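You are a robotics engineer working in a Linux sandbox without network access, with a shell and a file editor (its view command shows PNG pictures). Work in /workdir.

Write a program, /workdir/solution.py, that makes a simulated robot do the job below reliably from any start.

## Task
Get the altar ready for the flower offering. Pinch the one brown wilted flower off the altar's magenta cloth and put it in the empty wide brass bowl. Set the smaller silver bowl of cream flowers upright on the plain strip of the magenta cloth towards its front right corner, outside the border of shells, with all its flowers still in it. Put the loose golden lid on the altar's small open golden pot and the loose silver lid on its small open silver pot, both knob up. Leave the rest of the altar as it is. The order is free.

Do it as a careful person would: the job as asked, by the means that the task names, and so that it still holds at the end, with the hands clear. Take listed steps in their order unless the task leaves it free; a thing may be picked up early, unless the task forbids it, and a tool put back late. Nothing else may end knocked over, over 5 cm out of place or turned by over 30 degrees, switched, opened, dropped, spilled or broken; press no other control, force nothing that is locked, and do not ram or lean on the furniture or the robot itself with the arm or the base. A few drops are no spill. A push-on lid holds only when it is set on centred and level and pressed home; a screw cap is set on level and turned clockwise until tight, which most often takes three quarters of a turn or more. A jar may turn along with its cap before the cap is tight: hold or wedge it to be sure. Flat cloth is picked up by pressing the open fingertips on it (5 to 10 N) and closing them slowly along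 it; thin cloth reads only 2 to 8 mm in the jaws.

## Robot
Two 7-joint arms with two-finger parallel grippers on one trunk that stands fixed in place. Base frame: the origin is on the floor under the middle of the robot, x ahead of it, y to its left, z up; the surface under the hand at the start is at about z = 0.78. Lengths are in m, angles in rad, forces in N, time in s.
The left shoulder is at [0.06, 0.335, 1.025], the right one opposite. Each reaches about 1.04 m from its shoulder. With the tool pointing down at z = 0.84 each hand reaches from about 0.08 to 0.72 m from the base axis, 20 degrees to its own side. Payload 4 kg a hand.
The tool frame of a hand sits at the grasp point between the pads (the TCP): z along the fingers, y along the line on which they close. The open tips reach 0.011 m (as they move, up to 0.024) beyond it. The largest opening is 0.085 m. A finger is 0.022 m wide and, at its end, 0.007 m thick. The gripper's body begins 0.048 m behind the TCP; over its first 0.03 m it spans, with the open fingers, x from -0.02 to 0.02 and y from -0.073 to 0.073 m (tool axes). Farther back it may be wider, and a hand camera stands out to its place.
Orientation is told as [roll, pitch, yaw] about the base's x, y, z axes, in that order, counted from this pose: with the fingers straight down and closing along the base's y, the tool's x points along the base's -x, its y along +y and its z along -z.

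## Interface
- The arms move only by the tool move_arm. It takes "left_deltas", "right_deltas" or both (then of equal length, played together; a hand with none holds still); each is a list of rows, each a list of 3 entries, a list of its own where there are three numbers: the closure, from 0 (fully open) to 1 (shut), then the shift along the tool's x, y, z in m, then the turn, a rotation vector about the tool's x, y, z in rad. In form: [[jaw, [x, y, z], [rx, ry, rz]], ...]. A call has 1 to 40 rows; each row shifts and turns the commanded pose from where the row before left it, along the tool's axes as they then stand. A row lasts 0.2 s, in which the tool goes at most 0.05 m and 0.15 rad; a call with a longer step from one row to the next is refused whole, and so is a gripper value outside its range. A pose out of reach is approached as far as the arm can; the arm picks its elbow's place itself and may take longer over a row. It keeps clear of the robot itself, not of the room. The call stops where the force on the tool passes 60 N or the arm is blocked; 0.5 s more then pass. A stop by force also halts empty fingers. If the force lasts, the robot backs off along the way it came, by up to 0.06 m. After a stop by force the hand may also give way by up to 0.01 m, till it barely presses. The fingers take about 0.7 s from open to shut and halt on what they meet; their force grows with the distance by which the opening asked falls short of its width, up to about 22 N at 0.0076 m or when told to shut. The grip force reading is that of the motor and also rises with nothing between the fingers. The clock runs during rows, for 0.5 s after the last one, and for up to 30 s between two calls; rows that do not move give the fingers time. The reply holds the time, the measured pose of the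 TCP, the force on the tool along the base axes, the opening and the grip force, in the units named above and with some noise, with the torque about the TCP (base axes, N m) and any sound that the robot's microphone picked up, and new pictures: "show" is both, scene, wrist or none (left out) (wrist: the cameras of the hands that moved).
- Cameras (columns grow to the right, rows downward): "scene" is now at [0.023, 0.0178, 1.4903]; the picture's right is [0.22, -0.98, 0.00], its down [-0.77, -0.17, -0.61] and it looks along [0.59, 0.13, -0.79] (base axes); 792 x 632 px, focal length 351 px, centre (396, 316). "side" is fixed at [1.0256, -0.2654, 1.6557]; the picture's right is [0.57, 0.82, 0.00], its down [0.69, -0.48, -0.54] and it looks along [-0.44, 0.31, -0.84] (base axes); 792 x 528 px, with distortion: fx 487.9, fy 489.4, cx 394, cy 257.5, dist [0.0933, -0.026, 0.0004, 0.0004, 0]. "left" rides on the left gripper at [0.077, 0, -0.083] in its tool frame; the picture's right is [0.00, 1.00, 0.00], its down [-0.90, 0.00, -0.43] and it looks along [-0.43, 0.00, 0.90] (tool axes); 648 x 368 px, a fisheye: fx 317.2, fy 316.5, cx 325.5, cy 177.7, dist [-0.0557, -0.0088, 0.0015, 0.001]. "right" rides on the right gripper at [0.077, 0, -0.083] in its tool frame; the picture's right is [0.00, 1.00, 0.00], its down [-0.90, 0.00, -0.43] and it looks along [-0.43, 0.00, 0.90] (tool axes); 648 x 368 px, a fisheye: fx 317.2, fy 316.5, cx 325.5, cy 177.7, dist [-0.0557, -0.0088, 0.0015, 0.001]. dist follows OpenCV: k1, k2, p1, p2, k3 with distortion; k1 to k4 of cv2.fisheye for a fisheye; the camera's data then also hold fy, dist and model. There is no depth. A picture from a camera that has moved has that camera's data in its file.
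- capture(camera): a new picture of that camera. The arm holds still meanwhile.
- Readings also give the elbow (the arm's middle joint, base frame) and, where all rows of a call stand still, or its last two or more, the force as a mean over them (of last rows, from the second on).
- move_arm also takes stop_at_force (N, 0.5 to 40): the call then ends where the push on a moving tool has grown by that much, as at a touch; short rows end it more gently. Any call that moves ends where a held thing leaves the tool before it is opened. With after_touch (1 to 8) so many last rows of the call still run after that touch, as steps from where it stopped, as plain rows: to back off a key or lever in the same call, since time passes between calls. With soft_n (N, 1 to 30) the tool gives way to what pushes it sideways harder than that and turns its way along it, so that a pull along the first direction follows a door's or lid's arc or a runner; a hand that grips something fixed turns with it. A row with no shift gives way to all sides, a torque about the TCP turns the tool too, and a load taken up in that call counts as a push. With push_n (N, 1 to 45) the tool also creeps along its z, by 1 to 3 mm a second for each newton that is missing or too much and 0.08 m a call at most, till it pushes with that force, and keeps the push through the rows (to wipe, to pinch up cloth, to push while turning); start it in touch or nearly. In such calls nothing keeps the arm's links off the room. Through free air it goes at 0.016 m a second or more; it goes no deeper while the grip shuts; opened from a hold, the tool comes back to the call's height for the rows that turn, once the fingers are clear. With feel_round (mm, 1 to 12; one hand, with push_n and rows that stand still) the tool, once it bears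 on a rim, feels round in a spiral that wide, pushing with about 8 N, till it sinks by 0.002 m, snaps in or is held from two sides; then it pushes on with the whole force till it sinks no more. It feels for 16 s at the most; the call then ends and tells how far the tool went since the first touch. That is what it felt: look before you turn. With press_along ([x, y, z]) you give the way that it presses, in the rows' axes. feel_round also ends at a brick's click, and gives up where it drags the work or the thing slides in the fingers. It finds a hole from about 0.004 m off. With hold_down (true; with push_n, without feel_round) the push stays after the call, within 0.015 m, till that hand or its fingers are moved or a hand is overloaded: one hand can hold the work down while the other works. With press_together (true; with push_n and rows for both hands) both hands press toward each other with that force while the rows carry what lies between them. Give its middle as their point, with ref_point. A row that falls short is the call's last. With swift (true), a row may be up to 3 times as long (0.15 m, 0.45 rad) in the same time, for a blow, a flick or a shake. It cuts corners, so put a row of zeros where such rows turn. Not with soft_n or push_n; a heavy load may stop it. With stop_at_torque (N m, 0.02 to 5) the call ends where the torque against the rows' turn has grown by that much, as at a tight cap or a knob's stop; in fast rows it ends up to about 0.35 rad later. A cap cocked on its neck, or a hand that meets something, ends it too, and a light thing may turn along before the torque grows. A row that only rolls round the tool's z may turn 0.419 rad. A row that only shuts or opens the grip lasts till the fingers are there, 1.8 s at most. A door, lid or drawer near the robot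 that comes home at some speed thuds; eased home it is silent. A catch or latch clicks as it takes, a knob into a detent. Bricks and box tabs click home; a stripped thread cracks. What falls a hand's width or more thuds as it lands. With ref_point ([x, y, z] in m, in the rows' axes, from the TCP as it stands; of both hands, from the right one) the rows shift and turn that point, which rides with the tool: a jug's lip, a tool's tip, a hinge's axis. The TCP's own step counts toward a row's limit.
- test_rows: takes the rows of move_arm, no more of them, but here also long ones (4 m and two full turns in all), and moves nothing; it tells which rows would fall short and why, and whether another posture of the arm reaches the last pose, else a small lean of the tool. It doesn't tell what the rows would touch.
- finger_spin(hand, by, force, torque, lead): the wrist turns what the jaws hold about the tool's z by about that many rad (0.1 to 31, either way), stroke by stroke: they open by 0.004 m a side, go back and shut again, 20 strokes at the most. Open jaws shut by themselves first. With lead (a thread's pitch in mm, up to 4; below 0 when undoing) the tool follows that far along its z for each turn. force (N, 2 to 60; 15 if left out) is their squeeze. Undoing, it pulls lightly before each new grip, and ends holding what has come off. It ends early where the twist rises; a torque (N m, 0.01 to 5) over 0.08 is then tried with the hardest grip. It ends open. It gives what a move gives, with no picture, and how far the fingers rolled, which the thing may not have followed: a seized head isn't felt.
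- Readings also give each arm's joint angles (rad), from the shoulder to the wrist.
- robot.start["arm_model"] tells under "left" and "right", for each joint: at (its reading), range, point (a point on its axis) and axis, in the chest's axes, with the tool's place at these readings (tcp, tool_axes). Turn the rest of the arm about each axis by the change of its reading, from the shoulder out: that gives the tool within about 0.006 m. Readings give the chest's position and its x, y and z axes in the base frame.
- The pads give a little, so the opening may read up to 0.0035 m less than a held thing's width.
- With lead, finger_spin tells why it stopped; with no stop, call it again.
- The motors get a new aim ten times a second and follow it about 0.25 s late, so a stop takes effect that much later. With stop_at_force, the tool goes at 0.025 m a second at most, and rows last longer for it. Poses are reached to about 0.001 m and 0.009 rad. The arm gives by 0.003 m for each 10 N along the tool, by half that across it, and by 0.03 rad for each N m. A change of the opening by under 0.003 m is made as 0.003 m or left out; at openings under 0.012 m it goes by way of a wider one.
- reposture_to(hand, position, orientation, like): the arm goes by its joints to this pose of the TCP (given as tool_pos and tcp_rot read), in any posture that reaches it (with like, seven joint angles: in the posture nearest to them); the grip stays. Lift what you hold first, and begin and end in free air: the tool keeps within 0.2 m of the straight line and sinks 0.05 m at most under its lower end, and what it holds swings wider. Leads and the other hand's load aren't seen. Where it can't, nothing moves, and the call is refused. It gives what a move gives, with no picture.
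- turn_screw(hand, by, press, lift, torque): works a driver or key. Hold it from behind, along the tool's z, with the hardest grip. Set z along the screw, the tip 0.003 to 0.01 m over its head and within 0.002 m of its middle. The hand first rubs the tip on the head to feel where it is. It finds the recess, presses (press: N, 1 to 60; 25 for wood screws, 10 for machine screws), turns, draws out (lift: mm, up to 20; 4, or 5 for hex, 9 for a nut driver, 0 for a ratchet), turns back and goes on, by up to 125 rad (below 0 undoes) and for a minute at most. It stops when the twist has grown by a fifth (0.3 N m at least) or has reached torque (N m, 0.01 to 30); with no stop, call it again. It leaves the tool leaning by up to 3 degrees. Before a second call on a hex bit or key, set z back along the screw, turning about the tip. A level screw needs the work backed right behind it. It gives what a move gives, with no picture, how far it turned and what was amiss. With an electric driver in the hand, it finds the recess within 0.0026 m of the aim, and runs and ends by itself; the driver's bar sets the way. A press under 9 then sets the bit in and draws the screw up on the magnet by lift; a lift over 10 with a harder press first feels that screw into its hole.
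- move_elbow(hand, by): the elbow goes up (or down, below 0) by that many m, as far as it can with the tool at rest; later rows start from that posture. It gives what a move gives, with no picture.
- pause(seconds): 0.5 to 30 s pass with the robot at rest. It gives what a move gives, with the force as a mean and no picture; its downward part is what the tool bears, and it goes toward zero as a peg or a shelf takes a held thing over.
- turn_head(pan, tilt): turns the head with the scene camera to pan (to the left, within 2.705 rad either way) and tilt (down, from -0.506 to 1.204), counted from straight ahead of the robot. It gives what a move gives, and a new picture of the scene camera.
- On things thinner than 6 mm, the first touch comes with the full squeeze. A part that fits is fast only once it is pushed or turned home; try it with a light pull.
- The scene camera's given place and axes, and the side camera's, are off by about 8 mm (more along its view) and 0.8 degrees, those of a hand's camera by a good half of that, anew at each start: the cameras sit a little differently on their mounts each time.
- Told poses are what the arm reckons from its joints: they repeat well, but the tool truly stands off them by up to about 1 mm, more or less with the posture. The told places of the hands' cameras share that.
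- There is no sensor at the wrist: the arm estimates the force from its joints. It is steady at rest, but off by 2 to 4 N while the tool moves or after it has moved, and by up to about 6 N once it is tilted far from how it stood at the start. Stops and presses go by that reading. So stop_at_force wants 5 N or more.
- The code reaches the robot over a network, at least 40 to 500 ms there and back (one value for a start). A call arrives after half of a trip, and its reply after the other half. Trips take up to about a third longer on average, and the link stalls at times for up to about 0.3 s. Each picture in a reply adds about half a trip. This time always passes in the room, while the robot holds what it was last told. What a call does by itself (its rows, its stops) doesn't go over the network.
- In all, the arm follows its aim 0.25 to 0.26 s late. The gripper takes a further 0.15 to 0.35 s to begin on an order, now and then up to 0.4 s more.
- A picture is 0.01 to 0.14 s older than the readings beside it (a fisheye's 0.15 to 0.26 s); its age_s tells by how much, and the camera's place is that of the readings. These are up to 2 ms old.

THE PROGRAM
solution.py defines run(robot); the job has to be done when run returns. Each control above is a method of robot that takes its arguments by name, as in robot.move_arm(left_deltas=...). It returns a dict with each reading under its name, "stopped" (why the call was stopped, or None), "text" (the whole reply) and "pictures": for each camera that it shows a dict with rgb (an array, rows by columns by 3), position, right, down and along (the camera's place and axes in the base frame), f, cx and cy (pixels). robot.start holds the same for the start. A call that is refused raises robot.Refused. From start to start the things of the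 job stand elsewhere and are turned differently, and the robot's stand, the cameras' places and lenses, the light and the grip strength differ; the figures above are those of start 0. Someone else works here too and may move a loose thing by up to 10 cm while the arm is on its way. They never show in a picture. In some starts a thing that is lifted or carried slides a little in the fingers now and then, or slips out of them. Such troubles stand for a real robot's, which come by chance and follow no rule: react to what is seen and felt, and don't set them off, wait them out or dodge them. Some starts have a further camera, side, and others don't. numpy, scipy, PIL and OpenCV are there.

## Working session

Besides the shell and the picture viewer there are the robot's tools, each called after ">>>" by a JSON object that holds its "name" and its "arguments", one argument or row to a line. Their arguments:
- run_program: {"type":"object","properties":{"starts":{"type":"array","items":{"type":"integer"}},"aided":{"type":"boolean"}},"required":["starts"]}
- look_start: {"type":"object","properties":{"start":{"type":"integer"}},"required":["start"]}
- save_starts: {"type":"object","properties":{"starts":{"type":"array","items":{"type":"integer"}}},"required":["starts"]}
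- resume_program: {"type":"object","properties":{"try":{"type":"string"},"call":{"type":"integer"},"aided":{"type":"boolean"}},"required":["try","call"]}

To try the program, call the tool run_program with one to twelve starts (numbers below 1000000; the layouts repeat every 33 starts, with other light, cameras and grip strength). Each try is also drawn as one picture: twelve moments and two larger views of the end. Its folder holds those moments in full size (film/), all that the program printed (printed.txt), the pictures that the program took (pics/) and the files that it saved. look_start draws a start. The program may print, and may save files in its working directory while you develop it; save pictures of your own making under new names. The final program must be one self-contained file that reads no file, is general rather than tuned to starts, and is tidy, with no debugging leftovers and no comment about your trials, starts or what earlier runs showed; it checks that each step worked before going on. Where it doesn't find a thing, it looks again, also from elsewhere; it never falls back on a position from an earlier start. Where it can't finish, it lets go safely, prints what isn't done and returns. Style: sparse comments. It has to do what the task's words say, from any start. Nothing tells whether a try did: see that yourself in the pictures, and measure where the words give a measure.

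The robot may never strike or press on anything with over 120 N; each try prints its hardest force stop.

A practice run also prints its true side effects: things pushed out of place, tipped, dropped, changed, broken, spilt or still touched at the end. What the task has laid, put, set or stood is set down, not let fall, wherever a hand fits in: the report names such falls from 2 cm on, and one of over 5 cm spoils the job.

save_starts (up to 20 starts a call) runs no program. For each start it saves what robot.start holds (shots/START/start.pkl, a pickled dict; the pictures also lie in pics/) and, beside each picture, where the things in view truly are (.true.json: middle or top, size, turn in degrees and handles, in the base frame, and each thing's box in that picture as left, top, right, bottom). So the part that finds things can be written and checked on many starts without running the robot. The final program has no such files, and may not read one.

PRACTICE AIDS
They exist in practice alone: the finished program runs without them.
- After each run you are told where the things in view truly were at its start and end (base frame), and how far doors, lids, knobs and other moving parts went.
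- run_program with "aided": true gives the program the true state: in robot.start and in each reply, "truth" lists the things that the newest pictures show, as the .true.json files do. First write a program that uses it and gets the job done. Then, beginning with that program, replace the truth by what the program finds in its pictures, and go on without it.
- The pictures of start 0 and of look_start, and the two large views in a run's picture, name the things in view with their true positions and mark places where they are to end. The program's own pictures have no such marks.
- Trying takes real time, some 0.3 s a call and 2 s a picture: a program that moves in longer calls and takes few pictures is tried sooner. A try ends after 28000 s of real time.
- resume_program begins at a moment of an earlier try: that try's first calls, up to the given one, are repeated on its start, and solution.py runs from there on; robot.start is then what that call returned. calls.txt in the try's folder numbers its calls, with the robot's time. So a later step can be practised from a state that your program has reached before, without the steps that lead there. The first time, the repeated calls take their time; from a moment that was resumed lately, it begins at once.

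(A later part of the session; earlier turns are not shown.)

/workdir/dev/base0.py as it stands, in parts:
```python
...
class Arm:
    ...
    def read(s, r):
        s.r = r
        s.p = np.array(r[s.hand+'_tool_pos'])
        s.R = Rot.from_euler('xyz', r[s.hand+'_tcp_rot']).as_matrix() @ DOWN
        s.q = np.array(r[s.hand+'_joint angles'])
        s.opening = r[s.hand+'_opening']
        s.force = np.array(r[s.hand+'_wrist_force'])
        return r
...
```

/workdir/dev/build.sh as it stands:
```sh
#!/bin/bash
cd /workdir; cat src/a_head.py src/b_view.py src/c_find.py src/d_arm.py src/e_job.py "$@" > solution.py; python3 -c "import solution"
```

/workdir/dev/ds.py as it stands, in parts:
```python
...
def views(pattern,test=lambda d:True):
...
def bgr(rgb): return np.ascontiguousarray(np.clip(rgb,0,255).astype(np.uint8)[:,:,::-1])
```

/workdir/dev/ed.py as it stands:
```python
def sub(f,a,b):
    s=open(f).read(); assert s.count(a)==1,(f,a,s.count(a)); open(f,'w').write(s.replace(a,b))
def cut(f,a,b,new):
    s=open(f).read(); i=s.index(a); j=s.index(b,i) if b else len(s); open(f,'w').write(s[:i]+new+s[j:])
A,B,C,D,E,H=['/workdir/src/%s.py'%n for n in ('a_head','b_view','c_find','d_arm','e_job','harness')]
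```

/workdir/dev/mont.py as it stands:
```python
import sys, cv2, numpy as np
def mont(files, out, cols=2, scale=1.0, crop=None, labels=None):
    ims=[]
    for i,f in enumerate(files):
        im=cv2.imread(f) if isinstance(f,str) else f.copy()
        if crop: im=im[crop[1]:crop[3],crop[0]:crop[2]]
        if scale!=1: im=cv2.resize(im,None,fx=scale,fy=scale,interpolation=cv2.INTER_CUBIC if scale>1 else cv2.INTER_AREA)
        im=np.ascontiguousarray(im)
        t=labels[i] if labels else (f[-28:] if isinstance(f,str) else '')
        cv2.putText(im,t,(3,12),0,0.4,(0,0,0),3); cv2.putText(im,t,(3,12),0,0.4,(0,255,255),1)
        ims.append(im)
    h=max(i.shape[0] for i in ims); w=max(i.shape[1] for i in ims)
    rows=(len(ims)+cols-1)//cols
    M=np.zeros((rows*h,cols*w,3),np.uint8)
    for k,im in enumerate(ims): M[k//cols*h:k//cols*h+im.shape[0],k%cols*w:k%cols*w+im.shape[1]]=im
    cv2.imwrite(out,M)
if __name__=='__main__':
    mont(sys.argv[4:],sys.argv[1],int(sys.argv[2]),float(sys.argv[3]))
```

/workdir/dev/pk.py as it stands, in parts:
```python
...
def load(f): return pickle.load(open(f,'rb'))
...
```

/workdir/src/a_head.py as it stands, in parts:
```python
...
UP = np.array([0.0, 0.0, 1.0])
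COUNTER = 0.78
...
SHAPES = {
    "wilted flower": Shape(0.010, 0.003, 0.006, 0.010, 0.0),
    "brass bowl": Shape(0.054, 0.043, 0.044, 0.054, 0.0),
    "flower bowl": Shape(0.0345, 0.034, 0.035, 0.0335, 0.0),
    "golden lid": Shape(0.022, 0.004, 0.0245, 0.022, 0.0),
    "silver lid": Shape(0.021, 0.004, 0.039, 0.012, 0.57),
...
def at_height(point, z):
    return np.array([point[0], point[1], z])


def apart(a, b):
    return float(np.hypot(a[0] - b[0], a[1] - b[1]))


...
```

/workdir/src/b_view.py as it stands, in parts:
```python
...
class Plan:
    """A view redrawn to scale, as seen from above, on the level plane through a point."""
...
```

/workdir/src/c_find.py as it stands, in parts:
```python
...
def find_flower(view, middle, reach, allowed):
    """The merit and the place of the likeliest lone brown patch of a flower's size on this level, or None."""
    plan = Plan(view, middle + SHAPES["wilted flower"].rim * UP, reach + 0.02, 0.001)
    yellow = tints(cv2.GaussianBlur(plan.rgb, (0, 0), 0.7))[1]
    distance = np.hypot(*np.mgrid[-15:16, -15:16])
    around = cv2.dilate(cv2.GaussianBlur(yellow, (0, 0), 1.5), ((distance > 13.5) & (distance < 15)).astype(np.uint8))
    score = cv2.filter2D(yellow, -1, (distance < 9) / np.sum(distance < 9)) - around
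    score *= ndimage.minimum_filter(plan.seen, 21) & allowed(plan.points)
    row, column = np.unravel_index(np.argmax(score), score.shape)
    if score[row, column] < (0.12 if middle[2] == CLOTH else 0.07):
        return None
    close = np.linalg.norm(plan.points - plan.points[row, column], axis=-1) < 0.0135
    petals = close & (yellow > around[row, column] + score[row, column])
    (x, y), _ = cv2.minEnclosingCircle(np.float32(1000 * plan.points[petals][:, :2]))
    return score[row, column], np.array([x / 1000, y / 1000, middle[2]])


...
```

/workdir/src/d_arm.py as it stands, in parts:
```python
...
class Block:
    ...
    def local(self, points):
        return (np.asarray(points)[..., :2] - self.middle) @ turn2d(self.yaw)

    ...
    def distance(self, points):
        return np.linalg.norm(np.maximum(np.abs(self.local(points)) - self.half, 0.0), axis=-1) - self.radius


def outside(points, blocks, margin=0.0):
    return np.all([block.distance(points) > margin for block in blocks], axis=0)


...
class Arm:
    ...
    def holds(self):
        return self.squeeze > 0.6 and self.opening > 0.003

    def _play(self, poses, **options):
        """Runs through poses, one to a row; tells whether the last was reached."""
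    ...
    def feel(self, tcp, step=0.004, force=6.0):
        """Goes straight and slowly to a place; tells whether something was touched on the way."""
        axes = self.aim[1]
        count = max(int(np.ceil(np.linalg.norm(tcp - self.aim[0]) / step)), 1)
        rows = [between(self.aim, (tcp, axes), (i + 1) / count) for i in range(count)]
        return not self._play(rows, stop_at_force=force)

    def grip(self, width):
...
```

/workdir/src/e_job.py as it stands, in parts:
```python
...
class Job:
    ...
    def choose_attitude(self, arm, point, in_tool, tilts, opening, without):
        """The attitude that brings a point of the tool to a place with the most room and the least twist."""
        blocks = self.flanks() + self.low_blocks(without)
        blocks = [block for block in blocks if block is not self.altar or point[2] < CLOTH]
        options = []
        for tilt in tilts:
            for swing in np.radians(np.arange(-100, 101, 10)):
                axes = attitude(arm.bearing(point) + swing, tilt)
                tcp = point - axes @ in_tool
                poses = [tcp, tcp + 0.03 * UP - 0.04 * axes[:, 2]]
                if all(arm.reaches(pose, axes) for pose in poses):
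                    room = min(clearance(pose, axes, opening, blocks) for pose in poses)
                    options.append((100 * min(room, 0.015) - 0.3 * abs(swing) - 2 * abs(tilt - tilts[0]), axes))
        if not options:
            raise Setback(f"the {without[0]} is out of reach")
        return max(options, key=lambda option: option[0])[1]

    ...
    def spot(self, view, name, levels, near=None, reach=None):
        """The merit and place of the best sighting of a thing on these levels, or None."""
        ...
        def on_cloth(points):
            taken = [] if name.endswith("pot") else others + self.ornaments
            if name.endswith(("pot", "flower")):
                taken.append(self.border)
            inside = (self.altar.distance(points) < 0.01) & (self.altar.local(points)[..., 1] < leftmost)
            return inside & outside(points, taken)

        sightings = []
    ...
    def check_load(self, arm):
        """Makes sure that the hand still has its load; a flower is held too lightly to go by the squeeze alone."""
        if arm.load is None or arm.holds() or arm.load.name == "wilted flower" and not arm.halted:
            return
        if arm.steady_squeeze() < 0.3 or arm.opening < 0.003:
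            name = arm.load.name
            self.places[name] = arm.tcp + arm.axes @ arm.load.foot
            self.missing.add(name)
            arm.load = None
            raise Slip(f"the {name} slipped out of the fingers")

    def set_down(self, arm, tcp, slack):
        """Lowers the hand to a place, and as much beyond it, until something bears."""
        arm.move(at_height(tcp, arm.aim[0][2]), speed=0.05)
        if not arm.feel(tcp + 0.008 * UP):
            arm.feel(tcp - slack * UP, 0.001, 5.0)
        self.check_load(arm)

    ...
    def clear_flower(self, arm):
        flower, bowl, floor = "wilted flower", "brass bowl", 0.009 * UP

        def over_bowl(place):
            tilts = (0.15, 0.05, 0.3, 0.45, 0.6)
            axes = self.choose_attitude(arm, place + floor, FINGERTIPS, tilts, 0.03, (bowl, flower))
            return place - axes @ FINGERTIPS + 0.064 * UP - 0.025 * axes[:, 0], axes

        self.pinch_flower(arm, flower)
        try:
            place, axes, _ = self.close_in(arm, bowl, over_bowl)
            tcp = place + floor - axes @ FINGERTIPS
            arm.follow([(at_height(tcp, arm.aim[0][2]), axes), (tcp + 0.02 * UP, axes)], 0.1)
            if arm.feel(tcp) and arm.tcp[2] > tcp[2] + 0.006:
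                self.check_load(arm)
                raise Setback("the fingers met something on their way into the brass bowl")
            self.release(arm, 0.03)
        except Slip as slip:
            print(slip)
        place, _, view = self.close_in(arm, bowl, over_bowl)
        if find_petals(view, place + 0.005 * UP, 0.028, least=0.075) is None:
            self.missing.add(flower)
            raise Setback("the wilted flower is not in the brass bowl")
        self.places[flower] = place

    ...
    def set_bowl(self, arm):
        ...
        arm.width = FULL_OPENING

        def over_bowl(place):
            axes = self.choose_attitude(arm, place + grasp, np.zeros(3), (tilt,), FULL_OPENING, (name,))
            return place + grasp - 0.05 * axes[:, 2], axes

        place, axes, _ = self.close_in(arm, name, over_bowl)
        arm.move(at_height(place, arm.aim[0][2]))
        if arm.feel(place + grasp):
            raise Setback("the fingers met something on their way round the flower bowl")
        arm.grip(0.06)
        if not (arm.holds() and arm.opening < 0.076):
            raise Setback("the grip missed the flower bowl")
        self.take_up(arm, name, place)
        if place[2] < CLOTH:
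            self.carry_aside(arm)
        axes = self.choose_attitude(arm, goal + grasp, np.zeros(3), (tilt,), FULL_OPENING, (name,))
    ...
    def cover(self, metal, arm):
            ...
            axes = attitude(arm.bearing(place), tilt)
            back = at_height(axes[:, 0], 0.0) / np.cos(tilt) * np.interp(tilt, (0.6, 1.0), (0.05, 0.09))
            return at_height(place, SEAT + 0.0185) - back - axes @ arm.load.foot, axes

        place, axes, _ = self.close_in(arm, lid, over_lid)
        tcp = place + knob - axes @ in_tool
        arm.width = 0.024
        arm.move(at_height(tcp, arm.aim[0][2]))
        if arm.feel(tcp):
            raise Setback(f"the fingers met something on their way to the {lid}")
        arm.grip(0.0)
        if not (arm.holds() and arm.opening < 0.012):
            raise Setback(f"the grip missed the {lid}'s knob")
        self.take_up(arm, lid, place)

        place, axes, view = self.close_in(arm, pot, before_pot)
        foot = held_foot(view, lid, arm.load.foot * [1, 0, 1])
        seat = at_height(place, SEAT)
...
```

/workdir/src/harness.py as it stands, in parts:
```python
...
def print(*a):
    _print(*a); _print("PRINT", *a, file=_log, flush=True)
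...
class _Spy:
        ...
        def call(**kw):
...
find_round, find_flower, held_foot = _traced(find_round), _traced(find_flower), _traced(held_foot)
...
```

View /tmp/m.png

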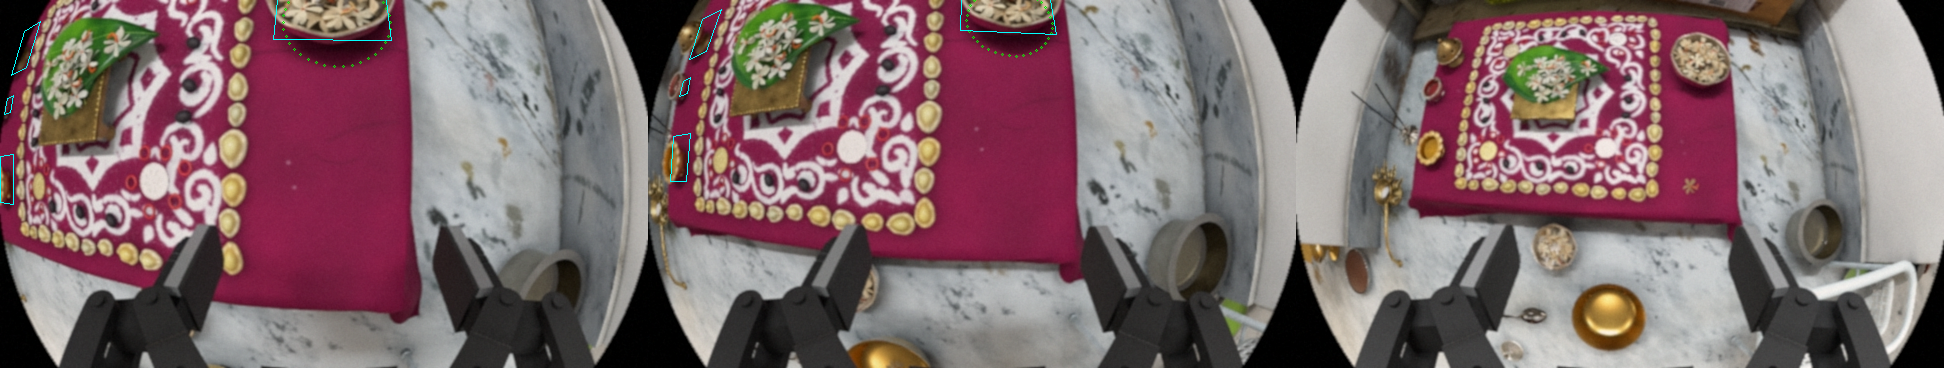

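```bash
cd /workdir && cat > /tmp/a.py <<'E'
exec(open('/workdir/dev/ds.py').read())
ims=[];labs=[]
for v in views('024_start28',lambda d:'search' in d['where']):
    p=np.array([0.666,-0.237,0.783])
    pl=Plan(v,p,.04,.0004); ims.append(bgr(pl.rgb)); labs.append(v.tag[-4:]+' x%.2f z%.2f'%(v.position[0],v.position[2]))
    r=find_flower(v,at_height(p,COUNTER),.02,anywhere); print(v.tag,r)
mont(ims,'/tmp/m.png',7,1,labels=labs)
E
python3 /tmp/a.py; grep -A12 "flower slipped" runs/024_start27/log.txt | grep " T " ; grep -A12 "flower slipped" runs/024_start29/log.txt | grep " T "; grep "T wilted" runs/024_start2[79]/log.txt | grep 0.783
```

```text
024s28v012 None
024s28v013 (np.float32(0.3466233), array([ 0.704 , -0.2015,  0.78  ]))
024s28v014 None
024s28v015 None
024s28v016 None
024s28v017 None
024s28v018 None
024s28v019 None
024s28v020 (np.float32(0.3740103), array([ 0.702 , -0.1995,  0.78  ]))
024s28v021 None
024s28v022 None
024s28v023 None
024s28v024 None
runs/024_start27/log.txt:      T wilted jasmine flower [0.643, -0.188, 0.783] 180 [0.78, 0.786]
runs/024_start27/log.txt:      T wilted jasmine flower [0.643, -0.189, 0.783] 180 [0.78, 0.786]
runs/024_start27/log.txt:      T wilted jasmine flower [0.643, -0.189, 0.786] 180 [0.783, 0.789]
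runs/024_start29/log.txt:      T wilted jasmine flower [0.655, -0.225, 0.783] 0 [0.78, 0.786]
runs/024_start29/log.txt:      T wilted jasmine flower [0.655, -0.223, 0.783] 0 [0.78, 0.786]
runs/024_start29/log.txt:      T wilted jasmine flower [0.655, -0.224, 0.786] 0 [0.783, 0.788]
runs/024_start29/log.txt:      T wilted jasmine flower [0.655, -0.223, 0.785] 0 [0.783, 0.788]
```

View /tmp/m.png

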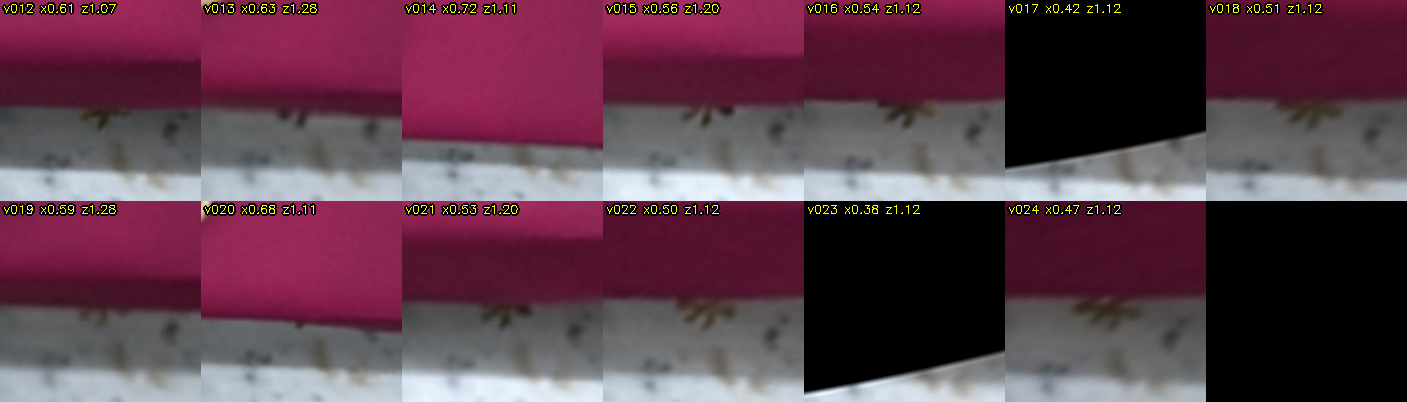

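```bash
cd /workdir && cat > /tmp/e.py <<'E'
exec(open('/workdir/dev/ed.py').read())
sub(C,'''    score *= ndimage.minimum_filter(plan.seen, 21) & allowed(plan.points)
''','''    score *= ndimage.minimum_filter(plan.seen, 21) & allowed(plan.points)
    score *= np.linalg.norm(plan.points - plan.middle, axis=-1) < reach
''')
sub(D,'self.squeeze > 0.6 and','self.squeeze > 5.0 and')
sub(D,'''        """Goes straight and slowly to a place; tells whether something was touched on the way."""''','''        """Goes straight and slowly towards a place until something is touched; tells how far short it ended."""''')
sub(D,'''        return not self._play(rows, stop_at_force=force)
''','''        return 0.0 if self._play(rows, stop_at_force=force) else float(np.linalg.norm(tcp - self.tcp))
''')
sub(E,'''        if arm.load is None or arm.holds() or arm.load.name == "wilted flower" and not arm.halted:
''','''        if arm.load is None or not arm.halted and (arm.holds() or arm.load.name == "wilted flower"):
''')
sub(E,'if not arm.feel(tcp + 0.008 * UP):','if arm.feel(tcp + 0.008 * UP) < 0.005:')
sub(E,'if arm.feel(tcp) and arm.tcp[2] > tcp[2] + 0.006:','if arm.feel(tcp) > 0.006:')
sub(E,'if arm.feel(place + grasp):','if arm.feel(place + grasp) > 0.005:')
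sub(E,'''        if arm.feel(tcp):
''','''        if arm.feel(tcp) > 0.002:
''')
sub(E,'''        if not options:
''','''        if not options:
            self.missing.add(without[0])
''')
sub(E,'''            taken = [] if name.endswith("pot") else others + self.ornaments
            if name.endswith(("pot", "flower")):
                taken.append(self.border)
            inside = (self.altar.distance(points) < 0.01) & (self.altar.local(points)[..., 1] < leftmost)
            return inside & outside(points, taken)
''','''            free = (self.altar.distance(points) < 0.01) & (self.altar.local(points)[..., 1] < leftmost)
            if name.endswith(("pot", "flower")):
                free &= self.border.distance(points) > 0
            return free if name == pot != lid else free & outside(points, others, SHAPES[name].radius / 2)
''')
E
grep -l -i "cream" runs/*/log.txt | head; for d in runs/01[4-9]_* runs/02[01]_*; do echo $d; head -5 $d/printed.txt; done
```

```text
runs/014_start3
settle [np.float64(-0.3)]

W 0.0195: s -0.2 0.4 0.6 0.3 1.6 s 0.0 0.7 0.6 0.3 1.3 s -0.2 0.9 0.8 0.6 0.3 s -0.1 1.7 1.2 0.6 0.4 s -0.0 0.0 1.5 0.6 0.7 s 0.1 0.6 0.6 1.1 1.5 lift 0.877 0.0197 0.6 
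W 0.0192: s 0.0 0.7 1.9 1.0 0.9 s -0.0 2.0 0.9 0.6 1.8 s 0.0 1.2 0.5 2.4 1.0 s -0.1 0.9 1.8 1.0 0.8 s 0.1 1.8 1.1 0.9 2.0 s 0.1 1.1 0.1 1.6 0.8 lift 0.877 0.0197 1.6 
W 0.0189: s 0.3 1.9 0.0 BROKE 1 0.0191
runs/015_start7
settle [np.float64(-1.5), np.float64(-1.4), np.float64(-0.5), np.float64(-0.4)]

W 0.0195: s -0.8 -0.8 -0.8 -0.7 5.0 6.8 6.7/t11 4.3 s -1.1 -1.1 -0.9 -0.8 6.7 0.0 0.0 0.1 s -1.5 -1.5 -0.9 -0.7 0.1 0.1 0.1 0.0 s -0.8 -0.8 -0.8 -0.8 4.9 4.8 3.2/t35 5.7 s -1.0 -1.0 -0.9 -0.9 7.7 1.6/t6 5.1 7.1 s -1.8 -1.8 -0.7 0.5 1.1 0.3 0.4 0.7 lift 0.878 0.0199 0.3 
W 0.0192: s -1.0 -1.0 -1.0 -1.0 5.9 7.8 2.1/t5 5.0/t6 s -1.1 -1.1 -0.9 -0.9 1.6/t8 3.3 6.5 0.1/t5 s -1.5 -1.4 -1.4 -0.4 0.0 0.1 0.1 0.1 s -1.1 -1.0 -1.0 -1.0 0.4 0.1 1.1 0.3 s -1.0 -1.0 -1.0 -1.1 0.7 0.5 0.1/t4 0.0 s -1.6 -1.5 -1.5 -0.5 0.0 0.1 0.1 0.1 lift 0.857 0.0192 0.1 runs/016_start25
dz -0.1 dz 0.1 dz 0.1 
BROKE 0.0197 9 None [0.0, 0.0, 0.0, 0.1, 0.1, 0.1, 0.0, 0.0, 0.1, 0.1] {0.0199: 6, 0.0204: 4}
runs/017_start7
dz 0.3 dz 0.5 dz -0.3 
BROKE 0.0197 11 None [0.5, 0.5, 0.3, 0.0, 0.1, 0.1, 0.1, 0.1, 0.1, 0.1, 0.1, 0.1] {0.0197: 1, 0.0199: 11}
runs/018_start25
dz 0.6 dz -0.4 dz -0.4 
W 0.0195 pct [0.  0.  0.  0.1 0.1 0.5 0.9] [((0, 0.0196), 8), ((1, 0.0196), 8), ((2, 0.0196), 7), ((2, 0.0199), 1)] lift 0.857 0 0.0196 0.0 dz -0.3 
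BROKE 0.0193 45 None [0.0, 0.0, 0.1, 0.2, 0.1, 0.0, 0.1, 0.1, 0.3, 0.1, 0.0, 0.1, 0.1, 0.0] [((0, 0.0192), 1), ((0, 0.0196), 13), ((0, 0.0199), 2), ((1, 0.0192), 1), ((1, 0.0196), 13), ((1, 0.0199), 1), ((2, 0.0196), 13), ((2, 0.0199), 2)]
runs/019_start7
dz -0.1 dz 0.3 dz 0.2 
W 0.0195 pct [0.  0.  0.1 0.1 0.1 0.3 1.2] [((0, 0.0197), 1), ((0, 0.0199), 7), ((1, 0.0192), 1), ((1, 0.0199), 7), ((2, 0.0197), 1), ((2, 0.0199), 7)] lift 0.877 1 0.0197 1.1 dz -0.2 
BROKE 0.0193 24 None [0.2, 0.0, 0.0, 0.1, 0.1, 0.0, 0.1, 0.1, 0.0, 0.0, 0.1, 0.1, 0.1, 0.1] [((0, 0.0197), 9), ((1, 0.0197), 8), ((2, 0.0197), 8)]
runs/020_start11
0 [0.62, -0.001, 0.797] 0 8 out []
1 [0.612, -0.044, 0.797] 0 1 out []
2 [0.618, -0.042, 0.797] 0 1 out []
3 [0.588, -0.116, 0.805] 36 0 out []
runs/021_start11
0 [0.62, -0.001, 0.797] 0 8 out []
1 [0.619, -0.004, 0.797] 0 8 out []
2 [0.628, -0.005, 0.797] 0 8 out []
3 [0.621, -0.002, 0.797] 0 7 out []
4 [0.623, -0.012, 0.797] 0 4 out []
```

```bash
cd /workdir && python3 - <<'E'
s=open('/tmp/e.py').read()
s=s.replace('''            return free if name == pot != lid else free & outside(points, others, SHAPES[name].radius / 2)
''','''            return free if name.endswith("pot") else free & outside(points, others, SHAPES[name].radius / 2)
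''')
s+='''
sub(E,'name.replace("pot", "lid"), pot))','name.replace("pot", "lid"), pot)) + self.ornaments')
sub(E,'def spot(self, view, name, levels, near=None, reach=None):','def spot(self, view, name, levels, near=None, reach=None, least=0.6):')
sub(E,'find_round(view, name, *area))','find_round(view, name, *area, least))')
sub(E,'[thought[2]], thought, 0.012)','[thought[2]], thought, 0.012, least=0.75)')
sub(E,"""                if sighting and (sighting[0] > 0.8 or best and apart(sighting[1], best[1]) < 0.01):
""","""                twice = sighting and best and apart(sighting[1], best[1]) < 0.01
                if sighting and sighting[0] > 0.8 or twice and name == "wilted flower":
""")
'''
exec(s)
E
grep -n "feel(" src/e_job.py; dev/build.sh src/harness.py; sed -n '/def spot/,/def take_up/p' src/e_job.py
```

```text
283:        if arm.feel(tcp + 0.008 * UP) < 0.005:
284:            arm.feel(tcp - slack * UP, 0.001, 5.0)
334:            if arm.feel(tcp) > 0.006:
380:        if arm.feel(place + grasp) > 0.005:
426:        if arm.feel(tcp) > 0.002:
482:            arm.feel(at_height(arm.tcp, arm.load.origin[0][2]))
    def spot(self, view, name, levels, near=None, reach=None, least=0.6):
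        """The merit and place of the best sighting of a thing on these levels, or None."""
        deep, wide = self.altar.half
        pot = name.replace("lid", "pot")
        others = self.things(without=(name, name.replace("pot", "lid"), pot)) + self.ornaments
        leftmost = 0.1 if name == "wilted flower" else wide + 0.32

        def on_counter(points):
            x, y = np.moveaxis(self.altar.local(points), -1, 0)
            free = (x < -deep + 0.01) & (y > -wide - 0.06) & (y < leftmost)
            sightlines = (view.position - points) / (view.position[2] - COUNTER)
            for block in self.low_blocks(without=(name,)) if name == "wilted flower" else []:
                free &= block.distance(points + sightlines * (block.top - COUNTER)) > 0
            return free

        def on_cloth(points):
            free = (self.altar.distance(points) < 0.01) & (self.altar.local(points)[..., 1] < leftmost)
            if name.endswith(("pot", "flower")):
                free &= self.border.distance(points) > 0
            return free if name.endswith("pot") else free & outside(points, others, SHAPES[name].radius / 2)

        sightings = []
        for level in levels:
            middle = at_height(view.position if near is None else near, level)
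            area = (middle, reach or min(view.position[2] - level, 0.4), on_counter if level == COUNTER else on_cloth)
            if name == "wilted flower":
                sightings += [find_flower(view, *area), level == COUNTER and find_petals(view, *area)]
            elif level != SEAT:
                sightings.append(find_round(view, name, *area, least))
            elif pot in self.places:
                sightings.append(find_round(view, name, at_height(self.places[pot], SEAT), 0.014, least=0.36))
        return max(filter(None, sightings), key=lambda sighting: sighting[0], default=None)

    def survey(self, arm):
        """Looks over the altar and the counter on a hand's side and notes what stands where."""
        view = self.view_from(arm, VIEWPOINTS[arm.hand][0])
        if arm is self.right:
            self.altar = find_altar(view) or self.altar
            self.border, _ = find_border(view, self.altar, [])
        self.ornaments = []
        sightings = [(name, self.spot(view, name, [CLOTH]))
                     for name in (["wilted flower"] if arm is self.right else ["golden pot", "silver pot"])]
        for viewpoint in VIEWPOINTS[arm.hand][1:3]:
            counter = self.view_from(arm, viewpoint)
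            sightings += [(name, self.spot(counter, name, [COUNTER])) for name in TINTS
                          if not name.endswith("pot") and self.places.get(name, UP * COUNTER)[2] == COUNTER]
        for name, (_, place) in sorted((pair for pair in sightings if pair[1]), key=lambda pair: pair[1][0]):
            self.places[name] = place
        _, self.ornaments = find_border(view, self.altar, self.things())

    def search(self, arm, name):
        """Looks for a thing from one place after another, beginning round where it was last seen."""
        last = self.altar.local(self.places.pop(name, arm.tcp)) + [self.altar.half[0], 0.0]
        nearby = []
        for offset in ((0.0, 0.0), (-0.05, 0.05), (0.05, -0.03)):
            pose = self.viewing_pose(*last + offset, 0.29, 0.45)
            if arm.reaches(*pose) and clearance(*pose, FULL_OPENING, self.flanks()) > 0.015:
                nearby.append((*last + offset, 0.29, 0.45))
        usual = np.array(sorted(VIEWPOINTS[arm.hand], key=lambda viewpoint: apart(viewpoint, last)))
        for viewpoints in ([*nearby, *usual], usual + [-0.04, -0.03 * arm.side, 0.0, 0.05]):
            best = None
            for viewpoint in viewpoints:
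                sighting = self.spot(self.view_from(arm, viewpoint), name, LEVELS[name])
                twice = sighting and best and apart(sighting[1], best[1]) < 0.01
                if sighting and sighting[0] > 0.8 or twice and name == "wilted flower":
                    best = sighting
                    break
                best = max(filter(None, (best, sighting)), key=lambda sighting: sighting[0], default=None)
            if best:
                self.places[name] = best[1]
                self.missing.discard(name)
                return
        raise Impasse(f"the {name} is nowhere to be seen")

    def stand_off(self, name, tcp, axes):
        """Draws a place of the TCP back until the altar does not hide a thing at its foot from the camera."""
        place = self.places[name]
        gap = max(self.altar.distance(place) - SHAPES[name].radius, 0.0)
        overhang = self.altar.local(tcp + axes @ CAMERA_IN_TOOL)[0] + self.altar.half[0]
        excess = max(overhang + 0.02 - gap, 0.0) if place[2] + SHAPES[name].rim < COUNTER + 0.02 else 0.0
        return self.altar.place(*self.altar.local(tcp) - [excess, 0.0], tcp[2])

    def close_in(self, arm, name, pose_for):
        """Moves to where a thing is seen well and looks until it is where it was thought to be."""
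        for _ in range(4):
            thought = self.places[name]
            tcp, axes = pose_for(thought)
            self.travel(arm, self.stand_off(name, tcp, axes), axes)
            view = arm.look()
            sighting = self.spot(view, name, [thought[2]], thought, 0.012, least=0.75)
            if sighting:
                self.places[name] = sighting[1]
                return sighting[1], axes, view
            arm.shift(0.06 * UP - 0.06 * axes[:, 2])
            sighting = self.spot(arm.look(), name, [thought[2]], thought, 0.13)
            if sighting is None:
                break
            self.places[name] = sighting[1]
        self.missing.add(name)
        raise Setback(f"the {name} is not where it was")

    # ---- handling

    def take_up(self, arm, name, place):
```

```bash
cd /workdir && python3 - <<'E'
import glob,re,numpy as np,collections
for f in sorted(glob.glob('/workdir/runs/01[03]_*/log.txt')+glob.glob('/workdir/runs/02[2-4]_*/log.txt')):
    last={};call='';held=False
    for l in open(f):
        if l[0].isdigit():
            prev=call; call=l
        m=re.match(r'\s+T (.*?) \[(.*?)\]',l)
        if m:
            p=np.array(list(map(float,m.group(2).split(','))));n=m.group(1)
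            if n in last and abs(last[n][2]-p[2])<.002 and np.hypot(*(p-last[n])[:2])>.012 and (p[2]<.803 or abs(p[2]-.857)<.002 or abs(p[2]-.868)<.002):
                print(f[14:-8],n,last[n],p,call.split()[2],call.split()[4:8])
            last[n]=p
E
```

```text
010_start11 golden turmeric pot lid [0.481 0.288 0.792] [0.542 0.274 0.793] follow<travel<close_in ['17', '[0.5451,', '0.2642,', '0.8738]']
010_start25 silver kumkum pot lid [0.318 0.197 0.799] [0.39  0.22  0.799] feel<cover<attempt ['11', '[0.3168,', '0.2035,', '0.8301]']
010_start3 golden turmeric pot lid [0.511 0.111 0.792] [0.552 0.053 0.792] follow<travel<close_in ['27', '[0.4941,', '0.1574,', '0.8664]']
010_start3 silver kumkum pot lid [0.369 0.162 0.8  ] [0.439 0.159 0.799] follow<travel<close_in ['27', '[0.4941,', '0.1574,', '0.8664]']
010_start3 golden turmeric pot lid [0.552 0.053 0.792] [0.566 0.033 0.792] follow<travel<close_in ['27', '[0.4941,', '0.1574,', '0.8664]']
010_start4 golden turmeric pot lid [0.582 0.075 0.792] [0.648 0.114 0.792] follow<travel<close_in ['11', '[0.6522,', '0.1246,', '0.9334]']
010_start7 silver kumkum pot lid [0.332 0.334 0.799] [0.316 0.39  0.799] follow<travel<close_in ['13', '[0.3283,', '0.3585,', '0.8724]']
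010_start7 silver kumkum pot lid [0.316 0.393 0.8  ] [0.331 0.391 0.799] follow<travel<close_in ['28', '[0.3704,', '0.3758,', '0.8596]']
013_start11 golden turmeric pot lid [0.481 0.287 0.792] [0.448 0.217 0.792] feel<cover<attempt ['11', '[0.4765,', '0.2869,', '0.8212]']
022_start12 brass offering bowl [ 0.515 -0.085  0.802] [ 0.494 -0.086  0.802] follow<travel<close_in ['24', '[0.5249,', '0.0017,', '0.8639]']
022_start12 brass offering bowl [ 0.494 -0.086  0.802] [ 0.421 -0.087  0.802] grip<follow<travel ['3', '[0.5251,', '0.0019,', '0.8636]']
022_start12 small flower bowl [ 0.62  -0.002  0.797] [ 0.622 -0.049  0.797] follow<carry_aside<set_bowl ['11', '[0.6195,', '-0.0755,', '0.8331]']
023_start14 golden turmeric pot lid [0.376 0.011 0.792] [0.411 0.052 0.792] feel<cover<attempt ['11', '[0.3716,', '0.0166,', '0.8198]']
023_start18 brass offering bowl [ 0.515 -0.185  0.802] [ 0.444 -0.148  0.802] follow<travel<close_in ['8', '[0.4923,', '-0.1927,', '0.8659]']
023_start21 brass offering bowl [ 0.511 -0.084  0.802] [ 0.423 -0.067  0.802] grip<follow<travel ['3', '[0.6099,', '-0.1262,', '0.875]']
024_start26 brass offering bowl [ 0.515 -0.135  0.802] [ 0.462 -0.108  0.802] follow<travel<close_in ['9', '[0.4943,', '-0.1432,', '0.8653]']
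024_start27 small flower bowl [ 0.621 -0.053  0.797] [ 0.63  -0.099  0.797] follow<carry_aside<set_bowl ['11', '[0.6167,', '-0.1036,', '0.8329]']
024_start28 brass offering bowl [ 0.515 -0.135  0.802] [ 0.415 -0.127  0.802] follow<travel<close_in ['8', '[0.4916,', '-0.1456,', '0.8644]']
024_start29 small flower bowl [ 0.62  -0.102  0.797] [ 0.621 -0.239  0.797] follow<carry_aside<set_bowl ['11', '[0.6182,', '-0.243,', '0.8345]']
```

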